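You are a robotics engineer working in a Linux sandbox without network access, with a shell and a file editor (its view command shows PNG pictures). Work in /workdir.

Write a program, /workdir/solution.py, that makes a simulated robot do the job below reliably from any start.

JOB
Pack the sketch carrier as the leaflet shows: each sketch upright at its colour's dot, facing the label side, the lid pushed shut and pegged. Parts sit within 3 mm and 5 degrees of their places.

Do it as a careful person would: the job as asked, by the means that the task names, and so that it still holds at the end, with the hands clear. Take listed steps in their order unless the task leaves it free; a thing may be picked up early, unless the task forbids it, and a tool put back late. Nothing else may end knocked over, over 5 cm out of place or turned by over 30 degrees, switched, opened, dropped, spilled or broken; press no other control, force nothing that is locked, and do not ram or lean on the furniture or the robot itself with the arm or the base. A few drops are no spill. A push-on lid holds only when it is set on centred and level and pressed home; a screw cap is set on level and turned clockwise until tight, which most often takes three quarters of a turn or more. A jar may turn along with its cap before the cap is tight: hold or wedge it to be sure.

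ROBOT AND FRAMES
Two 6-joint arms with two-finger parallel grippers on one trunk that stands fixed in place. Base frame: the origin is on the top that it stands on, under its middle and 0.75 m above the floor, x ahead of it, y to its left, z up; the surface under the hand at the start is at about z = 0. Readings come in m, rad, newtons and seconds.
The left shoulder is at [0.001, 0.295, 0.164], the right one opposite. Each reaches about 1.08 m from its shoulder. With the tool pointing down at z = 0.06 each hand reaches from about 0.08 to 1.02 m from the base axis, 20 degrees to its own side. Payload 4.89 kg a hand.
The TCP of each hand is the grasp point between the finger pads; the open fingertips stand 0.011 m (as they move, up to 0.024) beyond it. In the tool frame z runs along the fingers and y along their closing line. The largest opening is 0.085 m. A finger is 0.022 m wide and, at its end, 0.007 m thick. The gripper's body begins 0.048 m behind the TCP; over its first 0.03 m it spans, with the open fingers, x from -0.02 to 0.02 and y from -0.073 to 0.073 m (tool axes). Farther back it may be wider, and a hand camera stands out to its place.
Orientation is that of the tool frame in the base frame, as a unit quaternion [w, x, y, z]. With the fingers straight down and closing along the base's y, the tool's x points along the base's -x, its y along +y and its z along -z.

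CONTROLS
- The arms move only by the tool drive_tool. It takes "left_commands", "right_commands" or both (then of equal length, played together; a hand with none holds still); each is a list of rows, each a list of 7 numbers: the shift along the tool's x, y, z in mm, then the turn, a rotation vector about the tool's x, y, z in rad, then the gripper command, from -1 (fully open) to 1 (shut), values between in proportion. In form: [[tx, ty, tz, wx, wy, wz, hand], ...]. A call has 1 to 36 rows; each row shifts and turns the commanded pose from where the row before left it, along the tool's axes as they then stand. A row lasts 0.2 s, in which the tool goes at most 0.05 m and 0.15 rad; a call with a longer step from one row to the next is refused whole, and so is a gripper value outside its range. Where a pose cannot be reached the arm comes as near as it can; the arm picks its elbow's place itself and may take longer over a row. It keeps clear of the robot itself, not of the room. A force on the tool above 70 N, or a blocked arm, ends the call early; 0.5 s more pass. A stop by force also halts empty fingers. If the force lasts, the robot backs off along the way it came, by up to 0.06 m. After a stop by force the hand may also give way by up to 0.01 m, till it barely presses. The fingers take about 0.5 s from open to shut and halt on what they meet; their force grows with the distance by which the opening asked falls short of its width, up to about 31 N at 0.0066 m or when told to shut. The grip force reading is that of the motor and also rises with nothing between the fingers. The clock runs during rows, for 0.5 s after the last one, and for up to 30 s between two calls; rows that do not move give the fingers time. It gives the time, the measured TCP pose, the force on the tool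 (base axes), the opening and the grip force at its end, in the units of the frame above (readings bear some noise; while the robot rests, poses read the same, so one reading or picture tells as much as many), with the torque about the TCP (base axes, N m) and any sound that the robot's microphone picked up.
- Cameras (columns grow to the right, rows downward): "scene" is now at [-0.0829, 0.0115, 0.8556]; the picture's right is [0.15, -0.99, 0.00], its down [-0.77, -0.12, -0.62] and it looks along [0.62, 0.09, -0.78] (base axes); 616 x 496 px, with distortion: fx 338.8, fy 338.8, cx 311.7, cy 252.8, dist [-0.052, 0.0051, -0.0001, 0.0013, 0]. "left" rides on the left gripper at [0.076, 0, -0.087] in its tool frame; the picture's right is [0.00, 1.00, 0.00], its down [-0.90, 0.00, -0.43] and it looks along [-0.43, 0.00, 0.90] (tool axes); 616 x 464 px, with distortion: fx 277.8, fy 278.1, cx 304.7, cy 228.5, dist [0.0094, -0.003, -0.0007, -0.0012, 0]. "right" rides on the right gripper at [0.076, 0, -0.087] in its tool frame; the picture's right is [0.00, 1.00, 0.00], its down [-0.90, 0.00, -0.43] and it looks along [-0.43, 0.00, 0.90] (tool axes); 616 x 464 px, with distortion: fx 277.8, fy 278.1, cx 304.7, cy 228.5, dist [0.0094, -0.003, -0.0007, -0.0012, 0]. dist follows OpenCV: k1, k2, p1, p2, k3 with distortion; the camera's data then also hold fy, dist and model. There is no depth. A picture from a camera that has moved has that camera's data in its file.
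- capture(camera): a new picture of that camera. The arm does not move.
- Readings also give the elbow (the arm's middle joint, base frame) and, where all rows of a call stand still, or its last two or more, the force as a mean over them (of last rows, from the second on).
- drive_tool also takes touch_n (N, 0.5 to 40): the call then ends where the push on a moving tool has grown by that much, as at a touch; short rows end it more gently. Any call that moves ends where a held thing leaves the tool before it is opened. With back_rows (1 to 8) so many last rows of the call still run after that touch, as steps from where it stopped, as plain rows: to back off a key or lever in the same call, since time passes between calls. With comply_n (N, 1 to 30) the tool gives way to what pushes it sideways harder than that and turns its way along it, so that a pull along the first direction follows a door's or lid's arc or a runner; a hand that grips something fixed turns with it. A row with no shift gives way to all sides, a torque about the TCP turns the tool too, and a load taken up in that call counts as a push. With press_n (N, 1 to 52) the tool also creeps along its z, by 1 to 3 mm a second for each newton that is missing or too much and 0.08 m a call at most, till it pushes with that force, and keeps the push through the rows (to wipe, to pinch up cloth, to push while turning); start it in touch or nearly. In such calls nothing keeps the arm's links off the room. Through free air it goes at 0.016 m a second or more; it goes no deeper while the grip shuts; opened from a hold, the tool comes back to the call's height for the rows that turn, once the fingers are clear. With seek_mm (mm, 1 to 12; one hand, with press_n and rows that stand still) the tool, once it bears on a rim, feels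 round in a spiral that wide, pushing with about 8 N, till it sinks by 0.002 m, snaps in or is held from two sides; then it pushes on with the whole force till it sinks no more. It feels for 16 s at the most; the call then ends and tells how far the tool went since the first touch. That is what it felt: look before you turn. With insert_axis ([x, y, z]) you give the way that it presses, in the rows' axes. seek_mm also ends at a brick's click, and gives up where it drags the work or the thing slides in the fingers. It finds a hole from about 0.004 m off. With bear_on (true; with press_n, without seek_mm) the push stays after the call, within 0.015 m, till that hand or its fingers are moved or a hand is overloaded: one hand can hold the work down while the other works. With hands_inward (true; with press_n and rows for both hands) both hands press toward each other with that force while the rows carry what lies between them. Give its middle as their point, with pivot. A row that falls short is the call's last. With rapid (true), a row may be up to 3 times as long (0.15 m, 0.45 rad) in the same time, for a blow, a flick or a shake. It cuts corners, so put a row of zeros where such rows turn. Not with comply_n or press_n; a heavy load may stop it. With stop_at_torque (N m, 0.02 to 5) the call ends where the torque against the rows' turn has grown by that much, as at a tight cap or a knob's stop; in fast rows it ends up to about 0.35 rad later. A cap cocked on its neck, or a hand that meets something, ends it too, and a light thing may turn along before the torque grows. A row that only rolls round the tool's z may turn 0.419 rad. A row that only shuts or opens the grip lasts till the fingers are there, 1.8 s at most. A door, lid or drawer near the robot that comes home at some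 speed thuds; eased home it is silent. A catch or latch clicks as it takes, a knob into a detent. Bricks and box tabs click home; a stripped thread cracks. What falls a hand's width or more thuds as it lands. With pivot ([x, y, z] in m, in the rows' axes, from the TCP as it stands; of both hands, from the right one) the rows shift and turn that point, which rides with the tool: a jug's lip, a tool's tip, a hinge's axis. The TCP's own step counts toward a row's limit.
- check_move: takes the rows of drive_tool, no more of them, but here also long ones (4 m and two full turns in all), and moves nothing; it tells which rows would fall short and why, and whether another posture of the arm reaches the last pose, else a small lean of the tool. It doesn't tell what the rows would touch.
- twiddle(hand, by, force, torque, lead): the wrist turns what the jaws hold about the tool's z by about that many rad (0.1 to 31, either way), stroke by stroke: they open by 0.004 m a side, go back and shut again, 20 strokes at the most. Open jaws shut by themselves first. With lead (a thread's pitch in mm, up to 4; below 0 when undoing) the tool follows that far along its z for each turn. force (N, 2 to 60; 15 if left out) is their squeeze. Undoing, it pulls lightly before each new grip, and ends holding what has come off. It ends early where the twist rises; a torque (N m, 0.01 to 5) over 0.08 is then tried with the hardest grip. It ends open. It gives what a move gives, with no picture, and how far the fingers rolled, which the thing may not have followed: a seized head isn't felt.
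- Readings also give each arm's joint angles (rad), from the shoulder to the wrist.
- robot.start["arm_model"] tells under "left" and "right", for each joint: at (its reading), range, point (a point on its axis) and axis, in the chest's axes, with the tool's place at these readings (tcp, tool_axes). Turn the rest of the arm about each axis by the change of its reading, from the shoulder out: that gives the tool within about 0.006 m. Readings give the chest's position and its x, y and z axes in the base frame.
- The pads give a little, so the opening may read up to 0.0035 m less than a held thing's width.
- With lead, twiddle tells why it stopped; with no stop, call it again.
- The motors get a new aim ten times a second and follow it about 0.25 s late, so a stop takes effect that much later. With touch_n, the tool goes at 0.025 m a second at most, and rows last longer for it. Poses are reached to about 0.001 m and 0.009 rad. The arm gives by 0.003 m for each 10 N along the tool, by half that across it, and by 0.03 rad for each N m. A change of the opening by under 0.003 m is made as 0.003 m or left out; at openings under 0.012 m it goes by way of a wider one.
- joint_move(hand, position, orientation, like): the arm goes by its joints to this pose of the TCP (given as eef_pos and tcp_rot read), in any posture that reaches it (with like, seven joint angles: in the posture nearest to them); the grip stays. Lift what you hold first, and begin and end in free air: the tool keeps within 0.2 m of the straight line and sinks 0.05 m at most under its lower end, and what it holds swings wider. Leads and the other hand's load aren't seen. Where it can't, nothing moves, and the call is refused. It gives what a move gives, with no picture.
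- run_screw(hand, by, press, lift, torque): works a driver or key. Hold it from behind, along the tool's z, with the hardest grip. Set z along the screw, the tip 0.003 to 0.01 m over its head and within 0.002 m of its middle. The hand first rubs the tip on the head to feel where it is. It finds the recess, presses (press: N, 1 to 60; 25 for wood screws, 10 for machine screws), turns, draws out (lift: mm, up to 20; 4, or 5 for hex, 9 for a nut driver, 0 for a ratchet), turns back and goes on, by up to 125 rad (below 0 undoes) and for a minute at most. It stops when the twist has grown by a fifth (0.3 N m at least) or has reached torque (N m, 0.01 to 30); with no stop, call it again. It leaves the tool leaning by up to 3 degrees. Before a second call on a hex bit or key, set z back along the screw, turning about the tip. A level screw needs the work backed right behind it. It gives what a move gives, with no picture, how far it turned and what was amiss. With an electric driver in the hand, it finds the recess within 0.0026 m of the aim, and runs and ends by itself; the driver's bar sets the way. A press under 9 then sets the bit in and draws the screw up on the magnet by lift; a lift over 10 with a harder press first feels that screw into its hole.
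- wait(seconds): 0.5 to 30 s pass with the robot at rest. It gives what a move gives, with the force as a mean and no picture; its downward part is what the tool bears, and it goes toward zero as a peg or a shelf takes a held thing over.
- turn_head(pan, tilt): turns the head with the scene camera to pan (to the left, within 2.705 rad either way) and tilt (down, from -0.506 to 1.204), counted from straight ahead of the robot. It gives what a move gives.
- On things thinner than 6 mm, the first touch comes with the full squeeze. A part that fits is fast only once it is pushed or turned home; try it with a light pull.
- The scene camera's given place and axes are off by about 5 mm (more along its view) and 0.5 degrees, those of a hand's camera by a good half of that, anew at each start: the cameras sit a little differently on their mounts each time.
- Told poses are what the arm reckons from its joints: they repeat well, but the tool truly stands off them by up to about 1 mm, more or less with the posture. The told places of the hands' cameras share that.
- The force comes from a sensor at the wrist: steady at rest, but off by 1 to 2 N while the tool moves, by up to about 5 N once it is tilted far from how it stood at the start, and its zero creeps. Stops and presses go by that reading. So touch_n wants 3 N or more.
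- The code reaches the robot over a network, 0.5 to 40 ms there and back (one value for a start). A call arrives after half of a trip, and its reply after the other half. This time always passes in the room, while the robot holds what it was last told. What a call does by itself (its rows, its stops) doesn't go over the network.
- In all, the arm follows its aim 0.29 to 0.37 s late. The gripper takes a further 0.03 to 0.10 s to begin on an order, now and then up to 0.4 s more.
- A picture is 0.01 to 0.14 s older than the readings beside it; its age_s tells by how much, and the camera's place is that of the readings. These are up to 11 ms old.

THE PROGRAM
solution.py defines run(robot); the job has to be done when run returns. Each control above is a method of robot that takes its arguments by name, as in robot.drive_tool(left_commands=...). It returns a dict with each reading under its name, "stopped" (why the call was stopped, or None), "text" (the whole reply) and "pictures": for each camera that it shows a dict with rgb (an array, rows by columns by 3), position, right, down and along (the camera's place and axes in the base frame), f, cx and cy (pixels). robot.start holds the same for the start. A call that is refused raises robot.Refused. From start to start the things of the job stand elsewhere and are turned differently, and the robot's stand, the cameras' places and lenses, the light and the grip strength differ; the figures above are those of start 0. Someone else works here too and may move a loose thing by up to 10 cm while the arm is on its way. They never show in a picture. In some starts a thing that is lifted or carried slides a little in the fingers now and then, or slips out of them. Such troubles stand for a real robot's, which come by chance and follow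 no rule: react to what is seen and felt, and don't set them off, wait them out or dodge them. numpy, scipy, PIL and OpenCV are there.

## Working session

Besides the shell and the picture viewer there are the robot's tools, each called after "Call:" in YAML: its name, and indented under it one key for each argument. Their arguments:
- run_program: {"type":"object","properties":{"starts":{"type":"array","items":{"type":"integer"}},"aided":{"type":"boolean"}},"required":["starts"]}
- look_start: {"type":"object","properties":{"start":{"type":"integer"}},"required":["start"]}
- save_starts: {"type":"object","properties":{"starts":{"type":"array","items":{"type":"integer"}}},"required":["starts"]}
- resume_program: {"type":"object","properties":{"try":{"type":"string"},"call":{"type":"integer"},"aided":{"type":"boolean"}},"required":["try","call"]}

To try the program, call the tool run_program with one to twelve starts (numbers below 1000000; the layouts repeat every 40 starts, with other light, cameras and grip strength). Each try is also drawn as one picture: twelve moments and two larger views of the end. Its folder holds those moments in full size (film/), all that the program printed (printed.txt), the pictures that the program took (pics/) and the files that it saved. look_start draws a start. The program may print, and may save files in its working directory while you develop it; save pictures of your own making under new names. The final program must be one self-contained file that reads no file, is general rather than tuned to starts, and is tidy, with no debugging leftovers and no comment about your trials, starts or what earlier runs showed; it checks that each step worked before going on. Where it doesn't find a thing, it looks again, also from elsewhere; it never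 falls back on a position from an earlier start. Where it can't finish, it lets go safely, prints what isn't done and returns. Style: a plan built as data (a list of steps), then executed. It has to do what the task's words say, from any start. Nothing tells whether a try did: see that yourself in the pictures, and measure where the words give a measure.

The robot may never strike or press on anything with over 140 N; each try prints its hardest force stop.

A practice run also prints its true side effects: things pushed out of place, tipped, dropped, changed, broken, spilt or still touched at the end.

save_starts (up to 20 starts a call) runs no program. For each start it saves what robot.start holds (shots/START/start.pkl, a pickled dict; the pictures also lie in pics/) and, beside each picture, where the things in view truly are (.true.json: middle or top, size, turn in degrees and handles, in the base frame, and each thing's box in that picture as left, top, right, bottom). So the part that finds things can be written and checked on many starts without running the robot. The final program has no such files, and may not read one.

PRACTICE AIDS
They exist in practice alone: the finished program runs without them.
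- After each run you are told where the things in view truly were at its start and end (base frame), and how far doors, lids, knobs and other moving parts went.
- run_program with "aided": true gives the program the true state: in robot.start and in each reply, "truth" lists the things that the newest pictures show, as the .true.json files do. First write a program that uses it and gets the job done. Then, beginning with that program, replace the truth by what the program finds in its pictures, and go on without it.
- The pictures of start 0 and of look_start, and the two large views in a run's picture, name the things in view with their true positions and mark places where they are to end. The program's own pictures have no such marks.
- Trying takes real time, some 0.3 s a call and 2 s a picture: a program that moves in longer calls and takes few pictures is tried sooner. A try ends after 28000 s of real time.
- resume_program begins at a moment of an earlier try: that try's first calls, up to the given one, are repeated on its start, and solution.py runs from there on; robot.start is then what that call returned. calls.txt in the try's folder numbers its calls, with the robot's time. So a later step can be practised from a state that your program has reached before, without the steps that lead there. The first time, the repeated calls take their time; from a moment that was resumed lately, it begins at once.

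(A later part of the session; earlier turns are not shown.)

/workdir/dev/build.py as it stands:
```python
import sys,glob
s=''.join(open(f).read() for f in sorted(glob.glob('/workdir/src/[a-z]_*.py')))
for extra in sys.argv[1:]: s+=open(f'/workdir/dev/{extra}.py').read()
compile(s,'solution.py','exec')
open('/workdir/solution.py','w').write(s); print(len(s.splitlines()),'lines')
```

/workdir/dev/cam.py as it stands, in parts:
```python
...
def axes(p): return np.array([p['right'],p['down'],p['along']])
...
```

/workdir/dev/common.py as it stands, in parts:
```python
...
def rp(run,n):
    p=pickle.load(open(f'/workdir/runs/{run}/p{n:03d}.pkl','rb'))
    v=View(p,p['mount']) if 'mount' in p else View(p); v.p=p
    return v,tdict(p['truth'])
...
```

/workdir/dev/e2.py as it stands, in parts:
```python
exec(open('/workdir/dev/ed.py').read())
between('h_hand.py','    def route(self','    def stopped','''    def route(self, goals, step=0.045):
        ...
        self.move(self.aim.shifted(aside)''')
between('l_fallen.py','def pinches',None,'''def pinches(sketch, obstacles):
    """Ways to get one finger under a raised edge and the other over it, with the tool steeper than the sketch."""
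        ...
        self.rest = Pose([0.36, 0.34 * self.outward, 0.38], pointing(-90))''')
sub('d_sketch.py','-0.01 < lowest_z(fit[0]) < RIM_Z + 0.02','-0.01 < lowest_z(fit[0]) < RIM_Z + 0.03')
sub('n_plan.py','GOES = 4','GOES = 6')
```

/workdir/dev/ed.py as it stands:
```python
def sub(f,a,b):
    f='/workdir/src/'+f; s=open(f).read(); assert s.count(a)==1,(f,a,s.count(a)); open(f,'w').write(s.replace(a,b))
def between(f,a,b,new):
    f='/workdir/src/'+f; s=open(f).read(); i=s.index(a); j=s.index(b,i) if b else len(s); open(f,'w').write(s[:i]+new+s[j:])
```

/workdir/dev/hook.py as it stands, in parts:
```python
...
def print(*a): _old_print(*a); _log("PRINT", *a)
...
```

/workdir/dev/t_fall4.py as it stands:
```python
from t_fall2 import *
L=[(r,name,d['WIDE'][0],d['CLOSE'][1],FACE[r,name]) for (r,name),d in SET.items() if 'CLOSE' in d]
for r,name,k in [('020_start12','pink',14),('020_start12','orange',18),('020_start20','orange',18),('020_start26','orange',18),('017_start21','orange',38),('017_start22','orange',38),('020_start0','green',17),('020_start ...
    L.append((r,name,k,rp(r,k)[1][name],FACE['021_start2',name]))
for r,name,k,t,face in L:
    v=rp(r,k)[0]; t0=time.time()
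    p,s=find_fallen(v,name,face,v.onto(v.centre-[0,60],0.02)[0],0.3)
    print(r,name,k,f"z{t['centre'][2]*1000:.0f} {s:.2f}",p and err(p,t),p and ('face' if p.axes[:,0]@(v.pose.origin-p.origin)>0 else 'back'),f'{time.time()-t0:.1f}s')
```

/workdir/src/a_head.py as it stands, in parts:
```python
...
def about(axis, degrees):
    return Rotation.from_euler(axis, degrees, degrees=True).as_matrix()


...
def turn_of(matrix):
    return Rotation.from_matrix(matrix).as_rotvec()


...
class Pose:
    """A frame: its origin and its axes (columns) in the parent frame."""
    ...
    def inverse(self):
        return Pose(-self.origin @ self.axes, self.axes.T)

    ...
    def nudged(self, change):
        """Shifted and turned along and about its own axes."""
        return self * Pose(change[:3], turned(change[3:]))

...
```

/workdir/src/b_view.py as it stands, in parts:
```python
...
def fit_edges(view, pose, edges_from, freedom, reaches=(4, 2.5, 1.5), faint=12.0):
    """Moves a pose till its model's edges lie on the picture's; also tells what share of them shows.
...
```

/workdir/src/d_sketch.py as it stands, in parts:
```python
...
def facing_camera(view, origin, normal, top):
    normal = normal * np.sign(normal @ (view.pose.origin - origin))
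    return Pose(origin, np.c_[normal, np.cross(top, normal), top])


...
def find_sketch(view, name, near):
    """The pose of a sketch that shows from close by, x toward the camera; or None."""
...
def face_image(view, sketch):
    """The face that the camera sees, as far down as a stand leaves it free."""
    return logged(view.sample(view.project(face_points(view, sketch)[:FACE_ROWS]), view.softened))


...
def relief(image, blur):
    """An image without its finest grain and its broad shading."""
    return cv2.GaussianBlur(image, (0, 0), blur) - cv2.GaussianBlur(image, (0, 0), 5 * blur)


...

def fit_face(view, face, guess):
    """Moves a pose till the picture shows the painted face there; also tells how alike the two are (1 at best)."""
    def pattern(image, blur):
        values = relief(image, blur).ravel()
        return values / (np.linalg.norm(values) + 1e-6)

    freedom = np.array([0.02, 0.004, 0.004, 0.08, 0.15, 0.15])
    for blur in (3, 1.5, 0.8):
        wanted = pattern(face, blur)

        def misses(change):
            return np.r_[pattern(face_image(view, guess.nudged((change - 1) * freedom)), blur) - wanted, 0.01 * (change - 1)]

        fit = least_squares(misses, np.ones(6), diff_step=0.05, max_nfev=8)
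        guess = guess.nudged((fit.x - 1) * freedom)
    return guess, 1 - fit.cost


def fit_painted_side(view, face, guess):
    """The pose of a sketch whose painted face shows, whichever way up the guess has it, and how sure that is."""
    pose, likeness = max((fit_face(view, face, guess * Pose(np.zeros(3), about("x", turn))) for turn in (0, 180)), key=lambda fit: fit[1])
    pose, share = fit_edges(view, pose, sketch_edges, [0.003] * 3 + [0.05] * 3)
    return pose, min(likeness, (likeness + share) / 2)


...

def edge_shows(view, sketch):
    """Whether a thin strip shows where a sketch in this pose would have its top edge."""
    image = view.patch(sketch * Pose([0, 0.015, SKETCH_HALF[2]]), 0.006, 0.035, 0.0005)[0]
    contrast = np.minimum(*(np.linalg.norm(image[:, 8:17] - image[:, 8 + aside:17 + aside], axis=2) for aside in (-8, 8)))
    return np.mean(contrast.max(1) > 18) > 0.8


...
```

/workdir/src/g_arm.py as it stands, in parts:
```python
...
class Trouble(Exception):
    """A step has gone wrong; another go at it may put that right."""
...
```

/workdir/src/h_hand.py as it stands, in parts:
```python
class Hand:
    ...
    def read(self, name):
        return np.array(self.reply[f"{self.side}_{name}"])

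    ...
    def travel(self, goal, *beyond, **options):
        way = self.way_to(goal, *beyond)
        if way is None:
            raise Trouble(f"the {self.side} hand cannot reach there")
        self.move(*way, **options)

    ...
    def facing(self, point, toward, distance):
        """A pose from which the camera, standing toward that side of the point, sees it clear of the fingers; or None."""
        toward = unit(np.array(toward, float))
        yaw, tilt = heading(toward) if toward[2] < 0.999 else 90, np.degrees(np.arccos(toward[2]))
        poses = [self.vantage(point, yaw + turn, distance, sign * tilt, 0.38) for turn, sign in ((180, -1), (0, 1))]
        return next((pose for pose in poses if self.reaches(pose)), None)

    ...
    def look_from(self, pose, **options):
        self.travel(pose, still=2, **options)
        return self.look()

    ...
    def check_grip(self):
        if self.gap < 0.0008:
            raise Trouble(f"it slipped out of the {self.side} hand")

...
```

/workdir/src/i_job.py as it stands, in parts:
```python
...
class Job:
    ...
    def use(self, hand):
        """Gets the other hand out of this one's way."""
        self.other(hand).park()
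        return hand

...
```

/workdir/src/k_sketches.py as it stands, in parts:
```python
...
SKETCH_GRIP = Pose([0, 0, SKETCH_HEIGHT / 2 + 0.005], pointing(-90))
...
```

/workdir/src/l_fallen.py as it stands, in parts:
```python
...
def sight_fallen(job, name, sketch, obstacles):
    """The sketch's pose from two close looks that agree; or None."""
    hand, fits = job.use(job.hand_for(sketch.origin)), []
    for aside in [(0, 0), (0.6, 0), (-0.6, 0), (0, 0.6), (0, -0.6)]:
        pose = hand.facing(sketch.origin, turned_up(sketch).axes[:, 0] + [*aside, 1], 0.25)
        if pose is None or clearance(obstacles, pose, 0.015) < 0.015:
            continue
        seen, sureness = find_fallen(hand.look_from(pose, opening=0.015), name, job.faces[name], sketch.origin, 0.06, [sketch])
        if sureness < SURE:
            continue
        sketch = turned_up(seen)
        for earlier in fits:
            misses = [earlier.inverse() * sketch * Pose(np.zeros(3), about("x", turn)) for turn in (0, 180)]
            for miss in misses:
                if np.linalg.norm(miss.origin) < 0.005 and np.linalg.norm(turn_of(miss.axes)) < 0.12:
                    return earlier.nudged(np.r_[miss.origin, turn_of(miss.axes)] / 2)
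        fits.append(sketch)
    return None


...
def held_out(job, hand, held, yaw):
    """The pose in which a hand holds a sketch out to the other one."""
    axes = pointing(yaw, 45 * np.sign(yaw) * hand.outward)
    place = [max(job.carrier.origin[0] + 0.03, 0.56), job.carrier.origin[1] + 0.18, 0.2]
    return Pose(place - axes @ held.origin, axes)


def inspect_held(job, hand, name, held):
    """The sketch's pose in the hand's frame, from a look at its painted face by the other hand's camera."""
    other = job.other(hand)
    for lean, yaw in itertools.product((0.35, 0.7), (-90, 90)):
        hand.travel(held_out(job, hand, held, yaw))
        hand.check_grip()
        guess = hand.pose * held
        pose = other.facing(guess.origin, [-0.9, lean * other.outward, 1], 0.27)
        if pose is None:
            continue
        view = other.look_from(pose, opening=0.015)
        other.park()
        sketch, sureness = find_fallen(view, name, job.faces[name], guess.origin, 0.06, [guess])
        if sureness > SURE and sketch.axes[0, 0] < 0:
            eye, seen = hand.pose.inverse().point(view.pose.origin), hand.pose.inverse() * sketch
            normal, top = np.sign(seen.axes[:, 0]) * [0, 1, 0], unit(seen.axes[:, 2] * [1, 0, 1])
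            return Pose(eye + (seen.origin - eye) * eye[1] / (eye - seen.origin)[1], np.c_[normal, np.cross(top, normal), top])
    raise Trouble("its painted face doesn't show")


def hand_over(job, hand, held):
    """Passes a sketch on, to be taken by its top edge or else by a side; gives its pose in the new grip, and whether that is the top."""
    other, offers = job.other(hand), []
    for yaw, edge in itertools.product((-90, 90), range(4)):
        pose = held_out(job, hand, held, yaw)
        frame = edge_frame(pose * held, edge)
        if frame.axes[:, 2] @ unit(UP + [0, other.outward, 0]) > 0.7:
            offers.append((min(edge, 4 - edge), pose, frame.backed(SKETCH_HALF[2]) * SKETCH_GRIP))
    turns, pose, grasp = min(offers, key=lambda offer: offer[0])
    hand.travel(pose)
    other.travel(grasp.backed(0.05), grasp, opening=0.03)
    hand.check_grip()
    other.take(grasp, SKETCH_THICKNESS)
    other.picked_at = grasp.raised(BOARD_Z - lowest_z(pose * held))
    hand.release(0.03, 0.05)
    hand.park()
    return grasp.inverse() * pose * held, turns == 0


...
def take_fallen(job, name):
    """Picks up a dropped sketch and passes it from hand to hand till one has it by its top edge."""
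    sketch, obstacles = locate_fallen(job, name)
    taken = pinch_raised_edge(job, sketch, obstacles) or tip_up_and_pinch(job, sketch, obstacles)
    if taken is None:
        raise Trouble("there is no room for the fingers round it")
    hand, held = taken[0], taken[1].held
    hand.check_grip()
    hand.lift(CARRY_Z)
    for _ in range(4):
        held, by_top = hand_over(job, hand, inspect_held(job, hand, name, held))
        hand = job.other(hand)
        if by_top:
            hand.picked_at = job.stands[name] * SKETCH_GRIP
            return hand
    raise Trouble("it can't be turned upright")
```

View /workdir/dev/m.png

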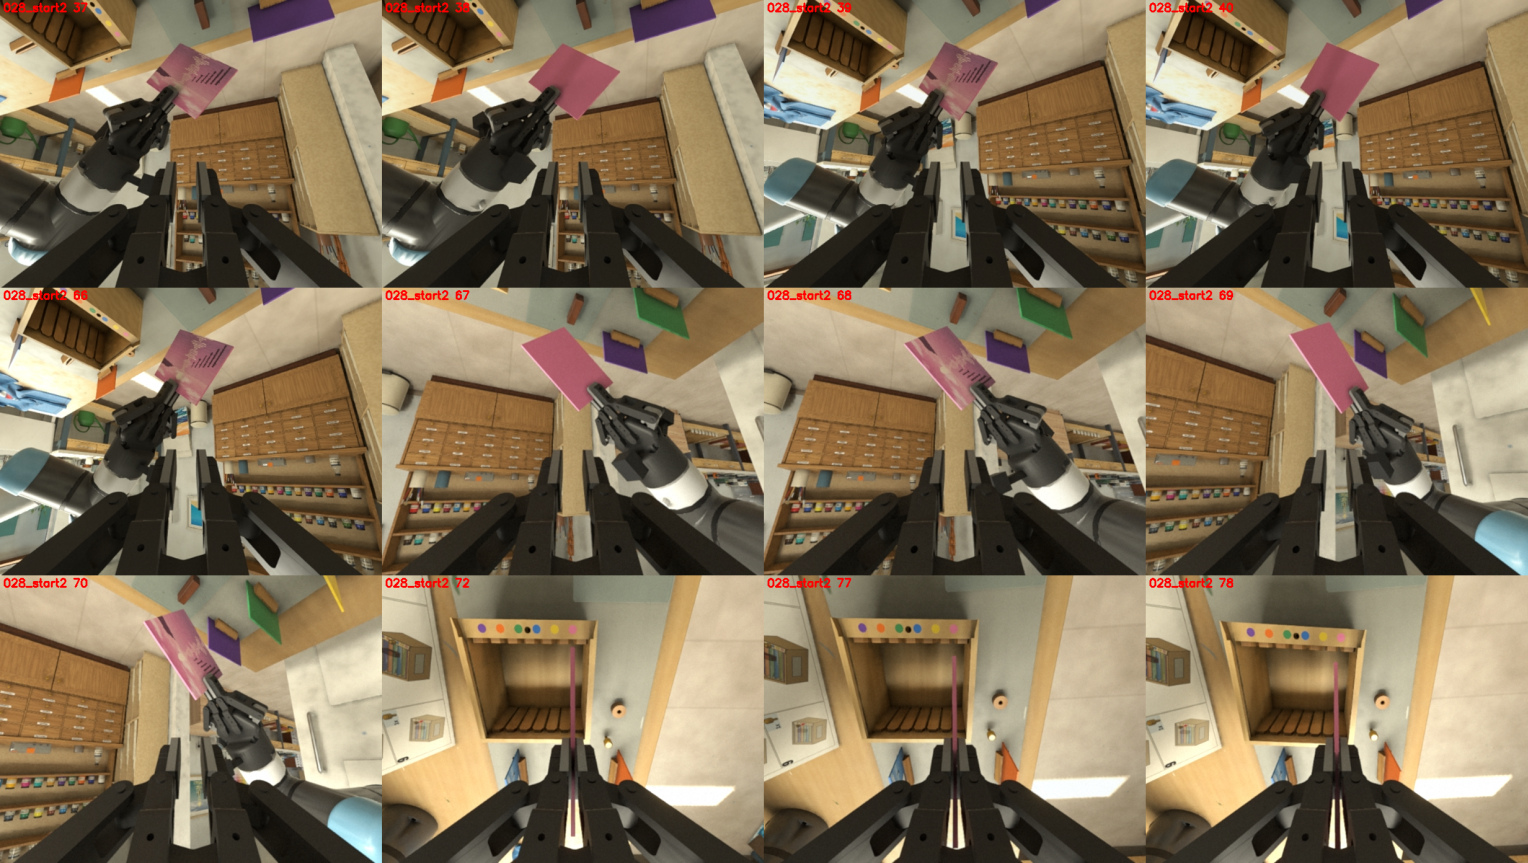

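```bash
cd /workdir; cat > dev/e3.py <<'E'
exec(open('/workdir/dev/ed.py').read())
between('d_sketch.py','def fit_face','def fit_painted_side','''def face_pattern(image, face, blur):
    """An image's relief as a unit vector, cut off where it is far stronger than that of the painted face."""
    values = np.tanh(relief(image, blur) / (1.5 * relief(face, blur).std())).ravel()
    return values / (np.linalg.norm(values) + 1e-6)


def fit_face(view, face, guess, freedom):
    """Moves a pose till the picture shows the painted face there; also tells how alike the two are (1 at best)."""
    for blur in (3, 1.5, 0.8):
        wanted = face_pattern(face, face, blur)

        def misses(change):
            seen = face_image(view, guess.nudged((change - 1) * freedom))
            return np.r_[face_pattern(seen, face, blur) - wanted, 0.01 * (change - 1)]

        fit = least_squares(misses, np.ones(6), diff_step=0.05, max_nfev=8)
        guess = guess.nudged((fit.x - 1) * freedom)
    return guess, 1 - fit.cost


def ways_up(sketch):
    return [sketch, sketch * Pose(np.zeros(3), about("x", 180))]


''')
sub('d_sketch.py','''    pose, likeness = max((fit_face(view, face, guess * Pose(np.zeros(3), about("x", turn))) for turn in (0, 180)), key=lambda fit: fit[1])
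''','''    freedom = np.array([0.02, 0.004, 0.004, 0.08, 0.15, 0.15])
    pose, likeness = max((fit_face(view, face, way, freedom) for way in ways_up(guess)), key=lambda fit: fit[1])
''')
sub('d_sketch.py','def edge_shows','''def find_held(view, face, guess):
    """The pose of a sketch near a guess and in its plane, if its painted face shows; or None."""
    guess = facing_camera(view, guess.origin, guess.axes[:, 0], guess.axes[:, 2])
    starts = [guess.nudged([0, y, z, turn, 0, 0]) for y, z, turn in [(0, 0, 0), *np.r_[np.eye(3), -np.eye(3)] * [0.008, 0.008, 0.17]]]
    fits = [fit_edges(view, start, sketch_edges, [0.0005, 0.005, 0.005, 0.1, 0, 0], (7, 4, 2.5, 1.5)) for start in starts]
    pose, share = max(fits, key=lambda fit: fit[1])
    likeness = [face_pattern(face_image(view, way), face, 1.2) @ face_pattern(face, face, 1.2) for way in ways_up(pose)]
    print(round(share, 2), np.round(likeness, 2))
    return ways_up(pose)[np.argmax(likeness)] if share > 0.4 and max(likeness) > max(0.45, min(likeness) + 0.2) else None


def edge_shows''')
E
python3 dev/e3.py; cd dev; cat > t_hand1.py <<'E'
from common import *
r='028_start2'
v=rp(r,15)[0]; p=find_sketch(v,'pink',np.array([.511,-.22,.056])); face=face_image(rp(r,16)[0],p)
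for n,ang in [(37,45),(38,45),(39,45),(40,45),(64,43),(65,47),(66,43),(67,-45),(68,45),(69,-45),(70,45)]:
    v,T=rp(r,n)
    for d in ([0,0,0,0],[0.001,0.006,-0.005,8]):
      for a in (ang,-ang):
        g=Pose(np.array([0.56,0.185,0.199])+d[:3],about('x',a+d[3]))
        print(n,a,end=' '); q=find_held(v,face,g)
        if q: print('      ',q.origin*1000,q.axes[:,2])
E
grep -n "PIC 1[456] " ../runs/028_start2/log.txt | cut -c1-80; python3 t_hand1.py; python3 t_fall4.py | cut -c1-90
```

```text
41:   PIC 14 scene sketch_spots/pictures/scene TRUTH 
44:   PIC 15 right take_standing/locate_standing/sight_standing TRUTH 
47:   PIC 16 right take_standing/take_standing/locate_standing TRUTH 
37 45 0.71 [0.8  0.09]
       [560.86 185.37 199.65] [ 0.   -0.7   0.72]
37 -45 0.38 [0.05 0.02]
37 45 0.7 [0.8  0.09]
       [560.98 185.35 199.48] [ 0.   -0.7   0.72]
37 -45 0.29 [ 0.05 -0.13]
38 45 0.73 [ 0.21 -0.03]
38 -45 0.31 [-0.08  0.15]
38 45 0.73 [ 0.21 -0.03]
38 -45 0.25 [ 0.03 -0.2 ]
39 45 0.75 [0.82 0.12]
       [561.27 185.51 200.56] [ 0.   -0.7   0.71]
39 -45 0.43 [-0.01 -0.03]
39 45 0.74 [0.82 0.12]
       [561.36 185.48 200.47] [ 0.   -0.7   0.71]
39 -45 0.3 [ 0.13 -0.1 ]
40 45 0.78 [ 0.18 -0.02]
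40 -45 0.29 [-0.17  0.05]
40 45 0.78 [ 0.18 -0.02]
40 -45 0.21 [0.01 0.04]
64 43 0.71 [0.87 0.1 ]
       [560.76 185.39 197.74] [ 0.   -0.68  0.74]
64 -43 0.27 [ 0.16 -0.12]
64 43 0.71 [0.87 0.1 ]
       [560.75 185.4  197.76] [ 0.   -0.68  0.74]
64 -43 0.27 [ 0.06 -0.11]
65 47 0.7 [ 0.21 -0.01]
65 -47 0.26 [-0.05  0.11]
65 47 0.7 [ 0.21 -0.01]
65 -47 0.26 [0.02 0.03]
66 43 0.74 [0.88 0.11]
       [561.71 184.67 198.08] [ 0.   -0.68  0.74]
66 -43 0.29 [0.17 0.02]
66 43 0.74 [0.88 0.11]
       [561.7  184.68 198.1 ] [ 0.   -0.68  0.74]
66 -43 0.27 [ 0.06 -0.03]
67 -45 0.36 [0.11 0.11]
67 45 0.82 [-0.06  0.04]
67 -45 0.26 [ 0.26 -0.01]
67 45 0.82 [-0.06  0.04]
68 45 0.91 [0.82 0.05]
       [561.33 184.83 198.21] [ 0.   -0.7   0.71]
68 -45 0.46 [ 0.06 -0.06]
68 45 0.9 [0.82 0.05]
       [561.34 184.83 198.2 ] [ 0.   -0.7   0.71]
68 -45 0.39 [0.1  0.05]
69 -45 0.34 [ 0.02 -0.  ]
69 45 0.96 [-0.05  0.02]
69 -45 0.5 [-0.01 -0.03]
69 45 0.96 [-0.05  0.02]
70 45 0.88 [0.86 0.05]
       [560.97 184.67 197.51] [ 0.   -0.7   0.71]
70 -45 0.32 [0.07 0.03]
70 45 0.88 [0.86 0.05]
       [560.98 184.67 197.5 ] [ 0.   -0.7   0.71]
70 -45 0.34 [ 0.01 -0.06]
021_start2 yellow 19 z15 1.00 [-0.  0.  1.] t86/86 back 5.1s
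021_start2 green 26 z116 0.98 [ 1. -1.  0.] t83/83 face 3.9s
021_start2 orange 30 z55 0.36 [ 251. -340.   88.] t81/12 face 1.6s
021_start2 purple 34 z15 0.89 [ 0. -0.  1.] t86/86 face 2.5s
021_start6 pink 16 z22 0.96 [-1.  1. -1.] t77/77 face 3.5s
021_start6 yellow 20 z12 0.99 [ 1. -1.  2.] t90/90 back 3.2s
021_start6 green 27 z23 0.34 [ 90.   9. 141.] t87/84 face 3.3s
021_start6 orange 31 z23 0.92 [-0.  1. -0.] t89/90 back 2.7s
021_start6 purple 35 z15 0.91 [ 1. -0.  1.] t89/90 face 4.4s
021_start13 pink 16 z127 0.40 [-306. -213.  -71.] t60/46 face 1.8s
021_start13 blue 23 z124 0.26 [ 152. -468.   56.] t87/49 face 3.6s
021_start13 green 27 z27 0.99 [ 1. -0.  0.] t90/90 back 2.5s
021_start13 orange 31 z26 0.98 [-1.  0.  3.] t70/71 face 1.6s
021_start13 purple 35 z29 0.84 [1. 0. 0.] t78/78 face 3.6s
021_start23 pink 16 z23 0.94 [0. 1. 0.] t75/76 face 2.6s
021_start23 green 26 z12 0.99 [1. 2. 4.] t88/90 back 2.0s
021_start23 orange 30 z23 0.93 [-0. -1. -0.] t76/76 face 1.1s
021_start23 purple 34 z28 0.33 [  38. -307.  151.] t64/87 face 2.3s
021_start27 yellow 19 z15 0.95 [0. 1. 2.] t88/86 back 5.0s
021_start27 blue 23 z127 0.35 [ 173. -490.   32.] t59/49 face 3.1s
021_start27 green 27 z28 1.00 [-1.  1.  2.] t87/88 back 2.6s
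021_start27 orange 31 z52 0.39 [ 148. -139.  -11.] t68/25 face 2.8s
021_start27 purple 35 z64 0.87 [-1.  1.  0.] t88/88 face 4.3s
020_start12 pink 14 z21 0.92 [ 1.  1. -0.] t78/79 face 3.4s
020_start12 orange 18 z25 0.95 [-0.  0.  1.] t73/73 face 2.4s
020_start20 orange 18 z114 0.83 [0. 2. 4.] t88/88 face 1.7s
020_start26 orange 18 z119 0.97 [ 1. -1.  1.] t83/82 face 1.7s
017_start21 orange 38 z21 0.97 [ 1. -1.  2.] t80/79 face 2.2s
017_start22 orange 38 z25 0.97 [-1. -1.  2.] t90/90 face 3.9s
020_start0 green 17 z25 0.82 [0. 1. 1.] t87/88 face 3.3s
020_start0 purple 19 z116 0.97 [0. 0. 1.] t80/80 face 3.9s
020_start3 green 17 z12 0.52 [-161. -460.  134.] t70/90 face 3.6s
020_start5 purple 19 z24 0.98 [-0.  0.  2.] t80/79 face 2.8s
020_start12 yellow 15 z30 0.49 [ 1.  2. 22.] t78/74 face 2.7s
020_start12 blue 16 z9 0.95 [-1. -0. -2.] t81/81 face 4.3s
020_start26 blue 16 z27 0.93 [ 0. -1.  1.] t69/70 face 4.5s
020_start20 yellow 15 z26 0.43 [-203. -351.  127.] t60/89 face 2.8s
020_start20 pink 14 z82 0.49 [-179.  -34.   -1.] t59/76 face 2.8s
```

```bash
cd /workdir; cat > dev/e4.py <<'E'
exec(open('/workdir/dev/ed.py').read())
sub('d_sketch.py','    print(round(share, 2), np.round(likeness, 2))\n','')
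sub('d_sketch.py','share > 0.4 and max(likeness) > max(0.45, min(likeness) + 0.2)','share > 0.35 and max(likeness) > max(0.5, min(likeness) + 0.2)')
between('l_fallen.py','def inspect_held','def hand_over','''def inspect_held(job, hand, name, held):
    """The sketch's pose in the hand's frame, from a look at its painted face by the other hand's camera."""
    other = job.other(hand)
    yaws = sorted((-90, 90), key=lambda yaw: (held_out(job, hand, held, yaw) * held).axes[0, 0])
    for lean, yaw in itertools.product((0.35, 0.7), yaws):
        job.use(hand).travel(held_out(job, hand, held, yaw))
        hand.check_grip()
        guess = hand.pose * held
        pose = other.facing(guess.origin, [-0.9, lean * other.outward, 1], 0.27)
        sketch = None if pose is None else find_held(other.look_from(pose, opening=0.015), job.faces[name], guess)
        if sketch is not None:
            seen = hand.pose.inverse() * sketch
            return Pose(seen.origin * [1, 0, 1], seen.axes)
    raise Trouble("its painted face doesn't show")


''')
sub('l_fallen.py','gives its pose in the new grip, and whether that is the top.','gives its pose in the new grip.')
sub('l_fallen.py','''    turns, pose, grasp = min(offers, key=lambda offer: offer[0])
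    hand.travel(pose)
''','''    _, pose, grasp = min(offers, key=lambda offer: offer[0])
    job.use(hand).travel(pose)
''')
sub('l_fallen.py','return grasp.inverse() * pose * held, turns == 0','return grasp.inverse() * pose * held')
between('l_fallen.py','    for _ in range(4):\n        held, by_top',None,'''    for _ in range(6):
        held = inspect_held(job, hand, name, held)
        off = held * SKETCH_GRIP
        if np.linalg.norm(off.origin) < 0.005 and np.linalg.norm(turn_of(off.axes)) < 0.05:
            job.use(hand).picked_at = job.stands[name] * SKETCH_GRIP
            return hand
        hand, held = job.other(hand), hand_over(job, hand, held)
    raise Trouble("it can't be turned upright")
''')
sub('l_fallen.py','''            misses = [earlier.inverse() * sketch * Pose(np.zeros(3), about("x", turn)) for turn in (0, 180)]
            for miss in misses:
''','''            for miss in ways_up(earlier.inverse() * sketch):
''')
E
python3 dev/e4.py; python3 dev/build.py hook exp_inject
```

```text
1892 lines
```

Call:
run_program:
  starts: [2,6]
  aided: true

```text
start 2: the program ran to its end; ended at 438 s after 346 calls; force stops 0; side effects: none; picture: runs/029_start2/film.png
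truly, at the start (base frame, m): pink sea sketch middle [0.511, -0.22, 0.056], turned 90.0 degrees; yellow sea sketch middle [0.401, 0.355, 0.056], turned 90.0 degrees; blue sea sketch middle [0.401, -0.22, 0.056], turned 90.0 degrees; green sea sketch middle [0.511, 0.355, 0.056], turned 90.0 degrees; orange sea sketch middle [0.621, -0.22, 0.056], turned 90.0 degrees; purple sea sketch middle [0.621, 0.355, 0.056], turned 90.0 degrees; sliding lid middle [0.588, 0.186, 0.023], turned 90.0 degrees; locking peg middle [0.589, -0.125, 0.027], turned 112.0 degrees; sketch carrier middle [0.465, 0.006, 0.065], turned 90.0 degrees; sketch carrier work board middle [0.5, 0.05, 0.015], turned 90.0 degrees; sketch carrier leaflet middle [0.189, 0.066, 0.133], turned 84.0 degrees
truly, at the end (base frame, m): pink sea sketch middle [0.518, -0.001, 0.062], turned 90.0 degrees; yellow sea sketch middle [0.464, 0.19, 0.014], turned 97.0 degrees; blue sea sketch middle [0.4, -0.22, 0.056], turned 90.0 degrees; green sea sketch middle [0.51, 0.355, 0.056], turned 90.0 degrees; orange sea sketch middle [0.622, -0.22, 0.056], turned 90.0 degrees; purple sea sketch middle [0.62, 0.355, 0.056], turned 90.0 degrees; sliding lid middle [0.588, 0.186, 0.023], turned 90.0 degrees; sketch carrier middle [0.467, 0.006, 0.065], turned 90.0 degrees; sketch carrier work board middle [0.5, 0.05, 0.015], turned 90.0 degrees; sketch carrier leaflet middle [0.201, 0.066, 0.133], turned 82.0 degrees
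pack the pink sketch: injected drop
pack the yellow sketch: injected drop
pack the yellow sketch: the hands are in each other's way
pack the yellow sketch: stopped in row 28 (left hand): the arm was blocked (upper arm on something outside); the commanded pose is now the measured one
pack the yellow sketch: the right hand fell short
Not done: pack the yellow sketch; pack the blue sketch; pack the green sketch; pack the orange sketch; pack the purple sketch; take the hands away

start 6: the program ran to its end; ended at 344 s after 272 calls; force stops 0; side effects: none; picture: runs/029_start6/film.png
truly, at the start (base frame, m): pink sea sketch middle [0.561, -0.22, 0.056], turned 90.0 degrees; yellow sea sketch middle [0.451, 0.355, 0.056], turned 90.0 degrees; blue sea sketch middle [0.451, -0.22, 0.056], turned 90.0 degrees; green sea sketch middle [0.561, 0.355, 0.056], turned 90.0 degrees; orange sea sketch middle [0.671, -0.22, 0.056], turned 90.0 degrees; purple sea sketch middle [0.671, 0.355, 0.056], turned 90.0 degrees; sliding lid middle [0.673, 0.2, 0.023], turned 2.0 degrees; locking peg middle [0.618, -0.034, 0.027], turned -103.0 degrees; sketch carrier middle [0.515, 0.006, 0.065], turned 90.0 degrees; sketch carrier work board middle [0.55, 0.05, 0.015], turned 90.0 degrees; sketch carrier leaflet middle [0.216, 0.048, 0.133], turned 85.0 degrees
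truly, at the end (base frame, m): pink sea sketch middle [0.567, -0.001, 0.062], turned 90.0 degrees; yellow sea sketch middle [0.544, 0.153, 0.012], turned 94.0 degrees; blue sea sketch middle [0.451, -0.22, 0.056], turned 90.0 degrees; green sea sketch middle [0.561, 0.355, 0.056], turned 90.0 degrees; orange sea sketch middle [0.671, -0.22, 0.056], turned 90.0 degrees; purple sea sketch middle [0.671, 0.355, 0.056], turned 90.0 degrees; sliding lid middle [0.674, 0.2, 0.023], turned 2.0 degrees; locking peg middle [0.618, -0.034, 0.027], turned -103.0 degrees
pack the pink sketch: injected drop
pack the yellow sketch: injected drop
pack the yellow sketch: the right hand fell short
pack the yellow sketch: the right hand fell short
pack the yellow sketch: it slipped out of the left hand
Not done: pack the yellow sketch; pack the blue sketch; pack the green sketch; pack the orange sketch; pack the purple sketch; take the hands away
```

```bash
cd /workdir; wc -l src/*.py; ls runs | tail -20; ls dev
```

```text
  107 src/a_head.py
  165 src/b_view.py
  106 src/c_carrier.py
  240 src/d_sketch.py
   82 src/e_lid.py
   71 src/f_peg.py
   72 src/g_arm.py
  168 src/h_hand.py
   88 src/i_job.py
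   55 src/j_room.py
  123 src/k_sketches.py
  223 src/l_fallen.py
  243 src/m_lidpeg.py
   41 src/n_plan.py
 1784 total
020_start0
020_start12
020_start20
020_start26
020_start3
020_start5
021_start13
021_start2
021_start23
021_start27
021_start6
022_start2
023_start2
024_start2
025_start2
026_start2
027_start2
028_start2
029_start2
029_start6
aided1.py
aided1_run.py
baseline_016.py
build.py
cam.py
common.py
e1.py
e2.py
e3.py
e4.py
ed.py
exp_corner.py
exp_drops.py
exp_drops2.py
exp_inject.py
exp_peek.py
exp_rel.py
exp_tilt.py
faces.pkl
fallset.py
g1.py
g2.py
hook.py
lg.py
lib0.py
lib1.py
ll.sh
m.png
m2.png
mont.py
mounts.pkl
show.py
src_017
strips.py
t_arm.py
t_arm2.py
t_arm3.py
t_arm4.py
t_cal.py
t_cal2.py
t_cal3.py
t_cal4.py
t_col.py
t_drops.py
t_edge.py
t_face.py
t_fall.py
t_fall2.py
t_fall3.py
t_fall4.py
t_hand1.py
t_held.py
t_held2.py
t_held3.py
t_lid0.py
t_lid1.py
t_lid2.py
t_lid3.py
t_lid4.py
t_peg0.py
t_peg1.py
t_peg2.py
t_peg3.py
t_sk.py
t_sk2.py
t_sk3.py
t_tmp.py
tab.py
```

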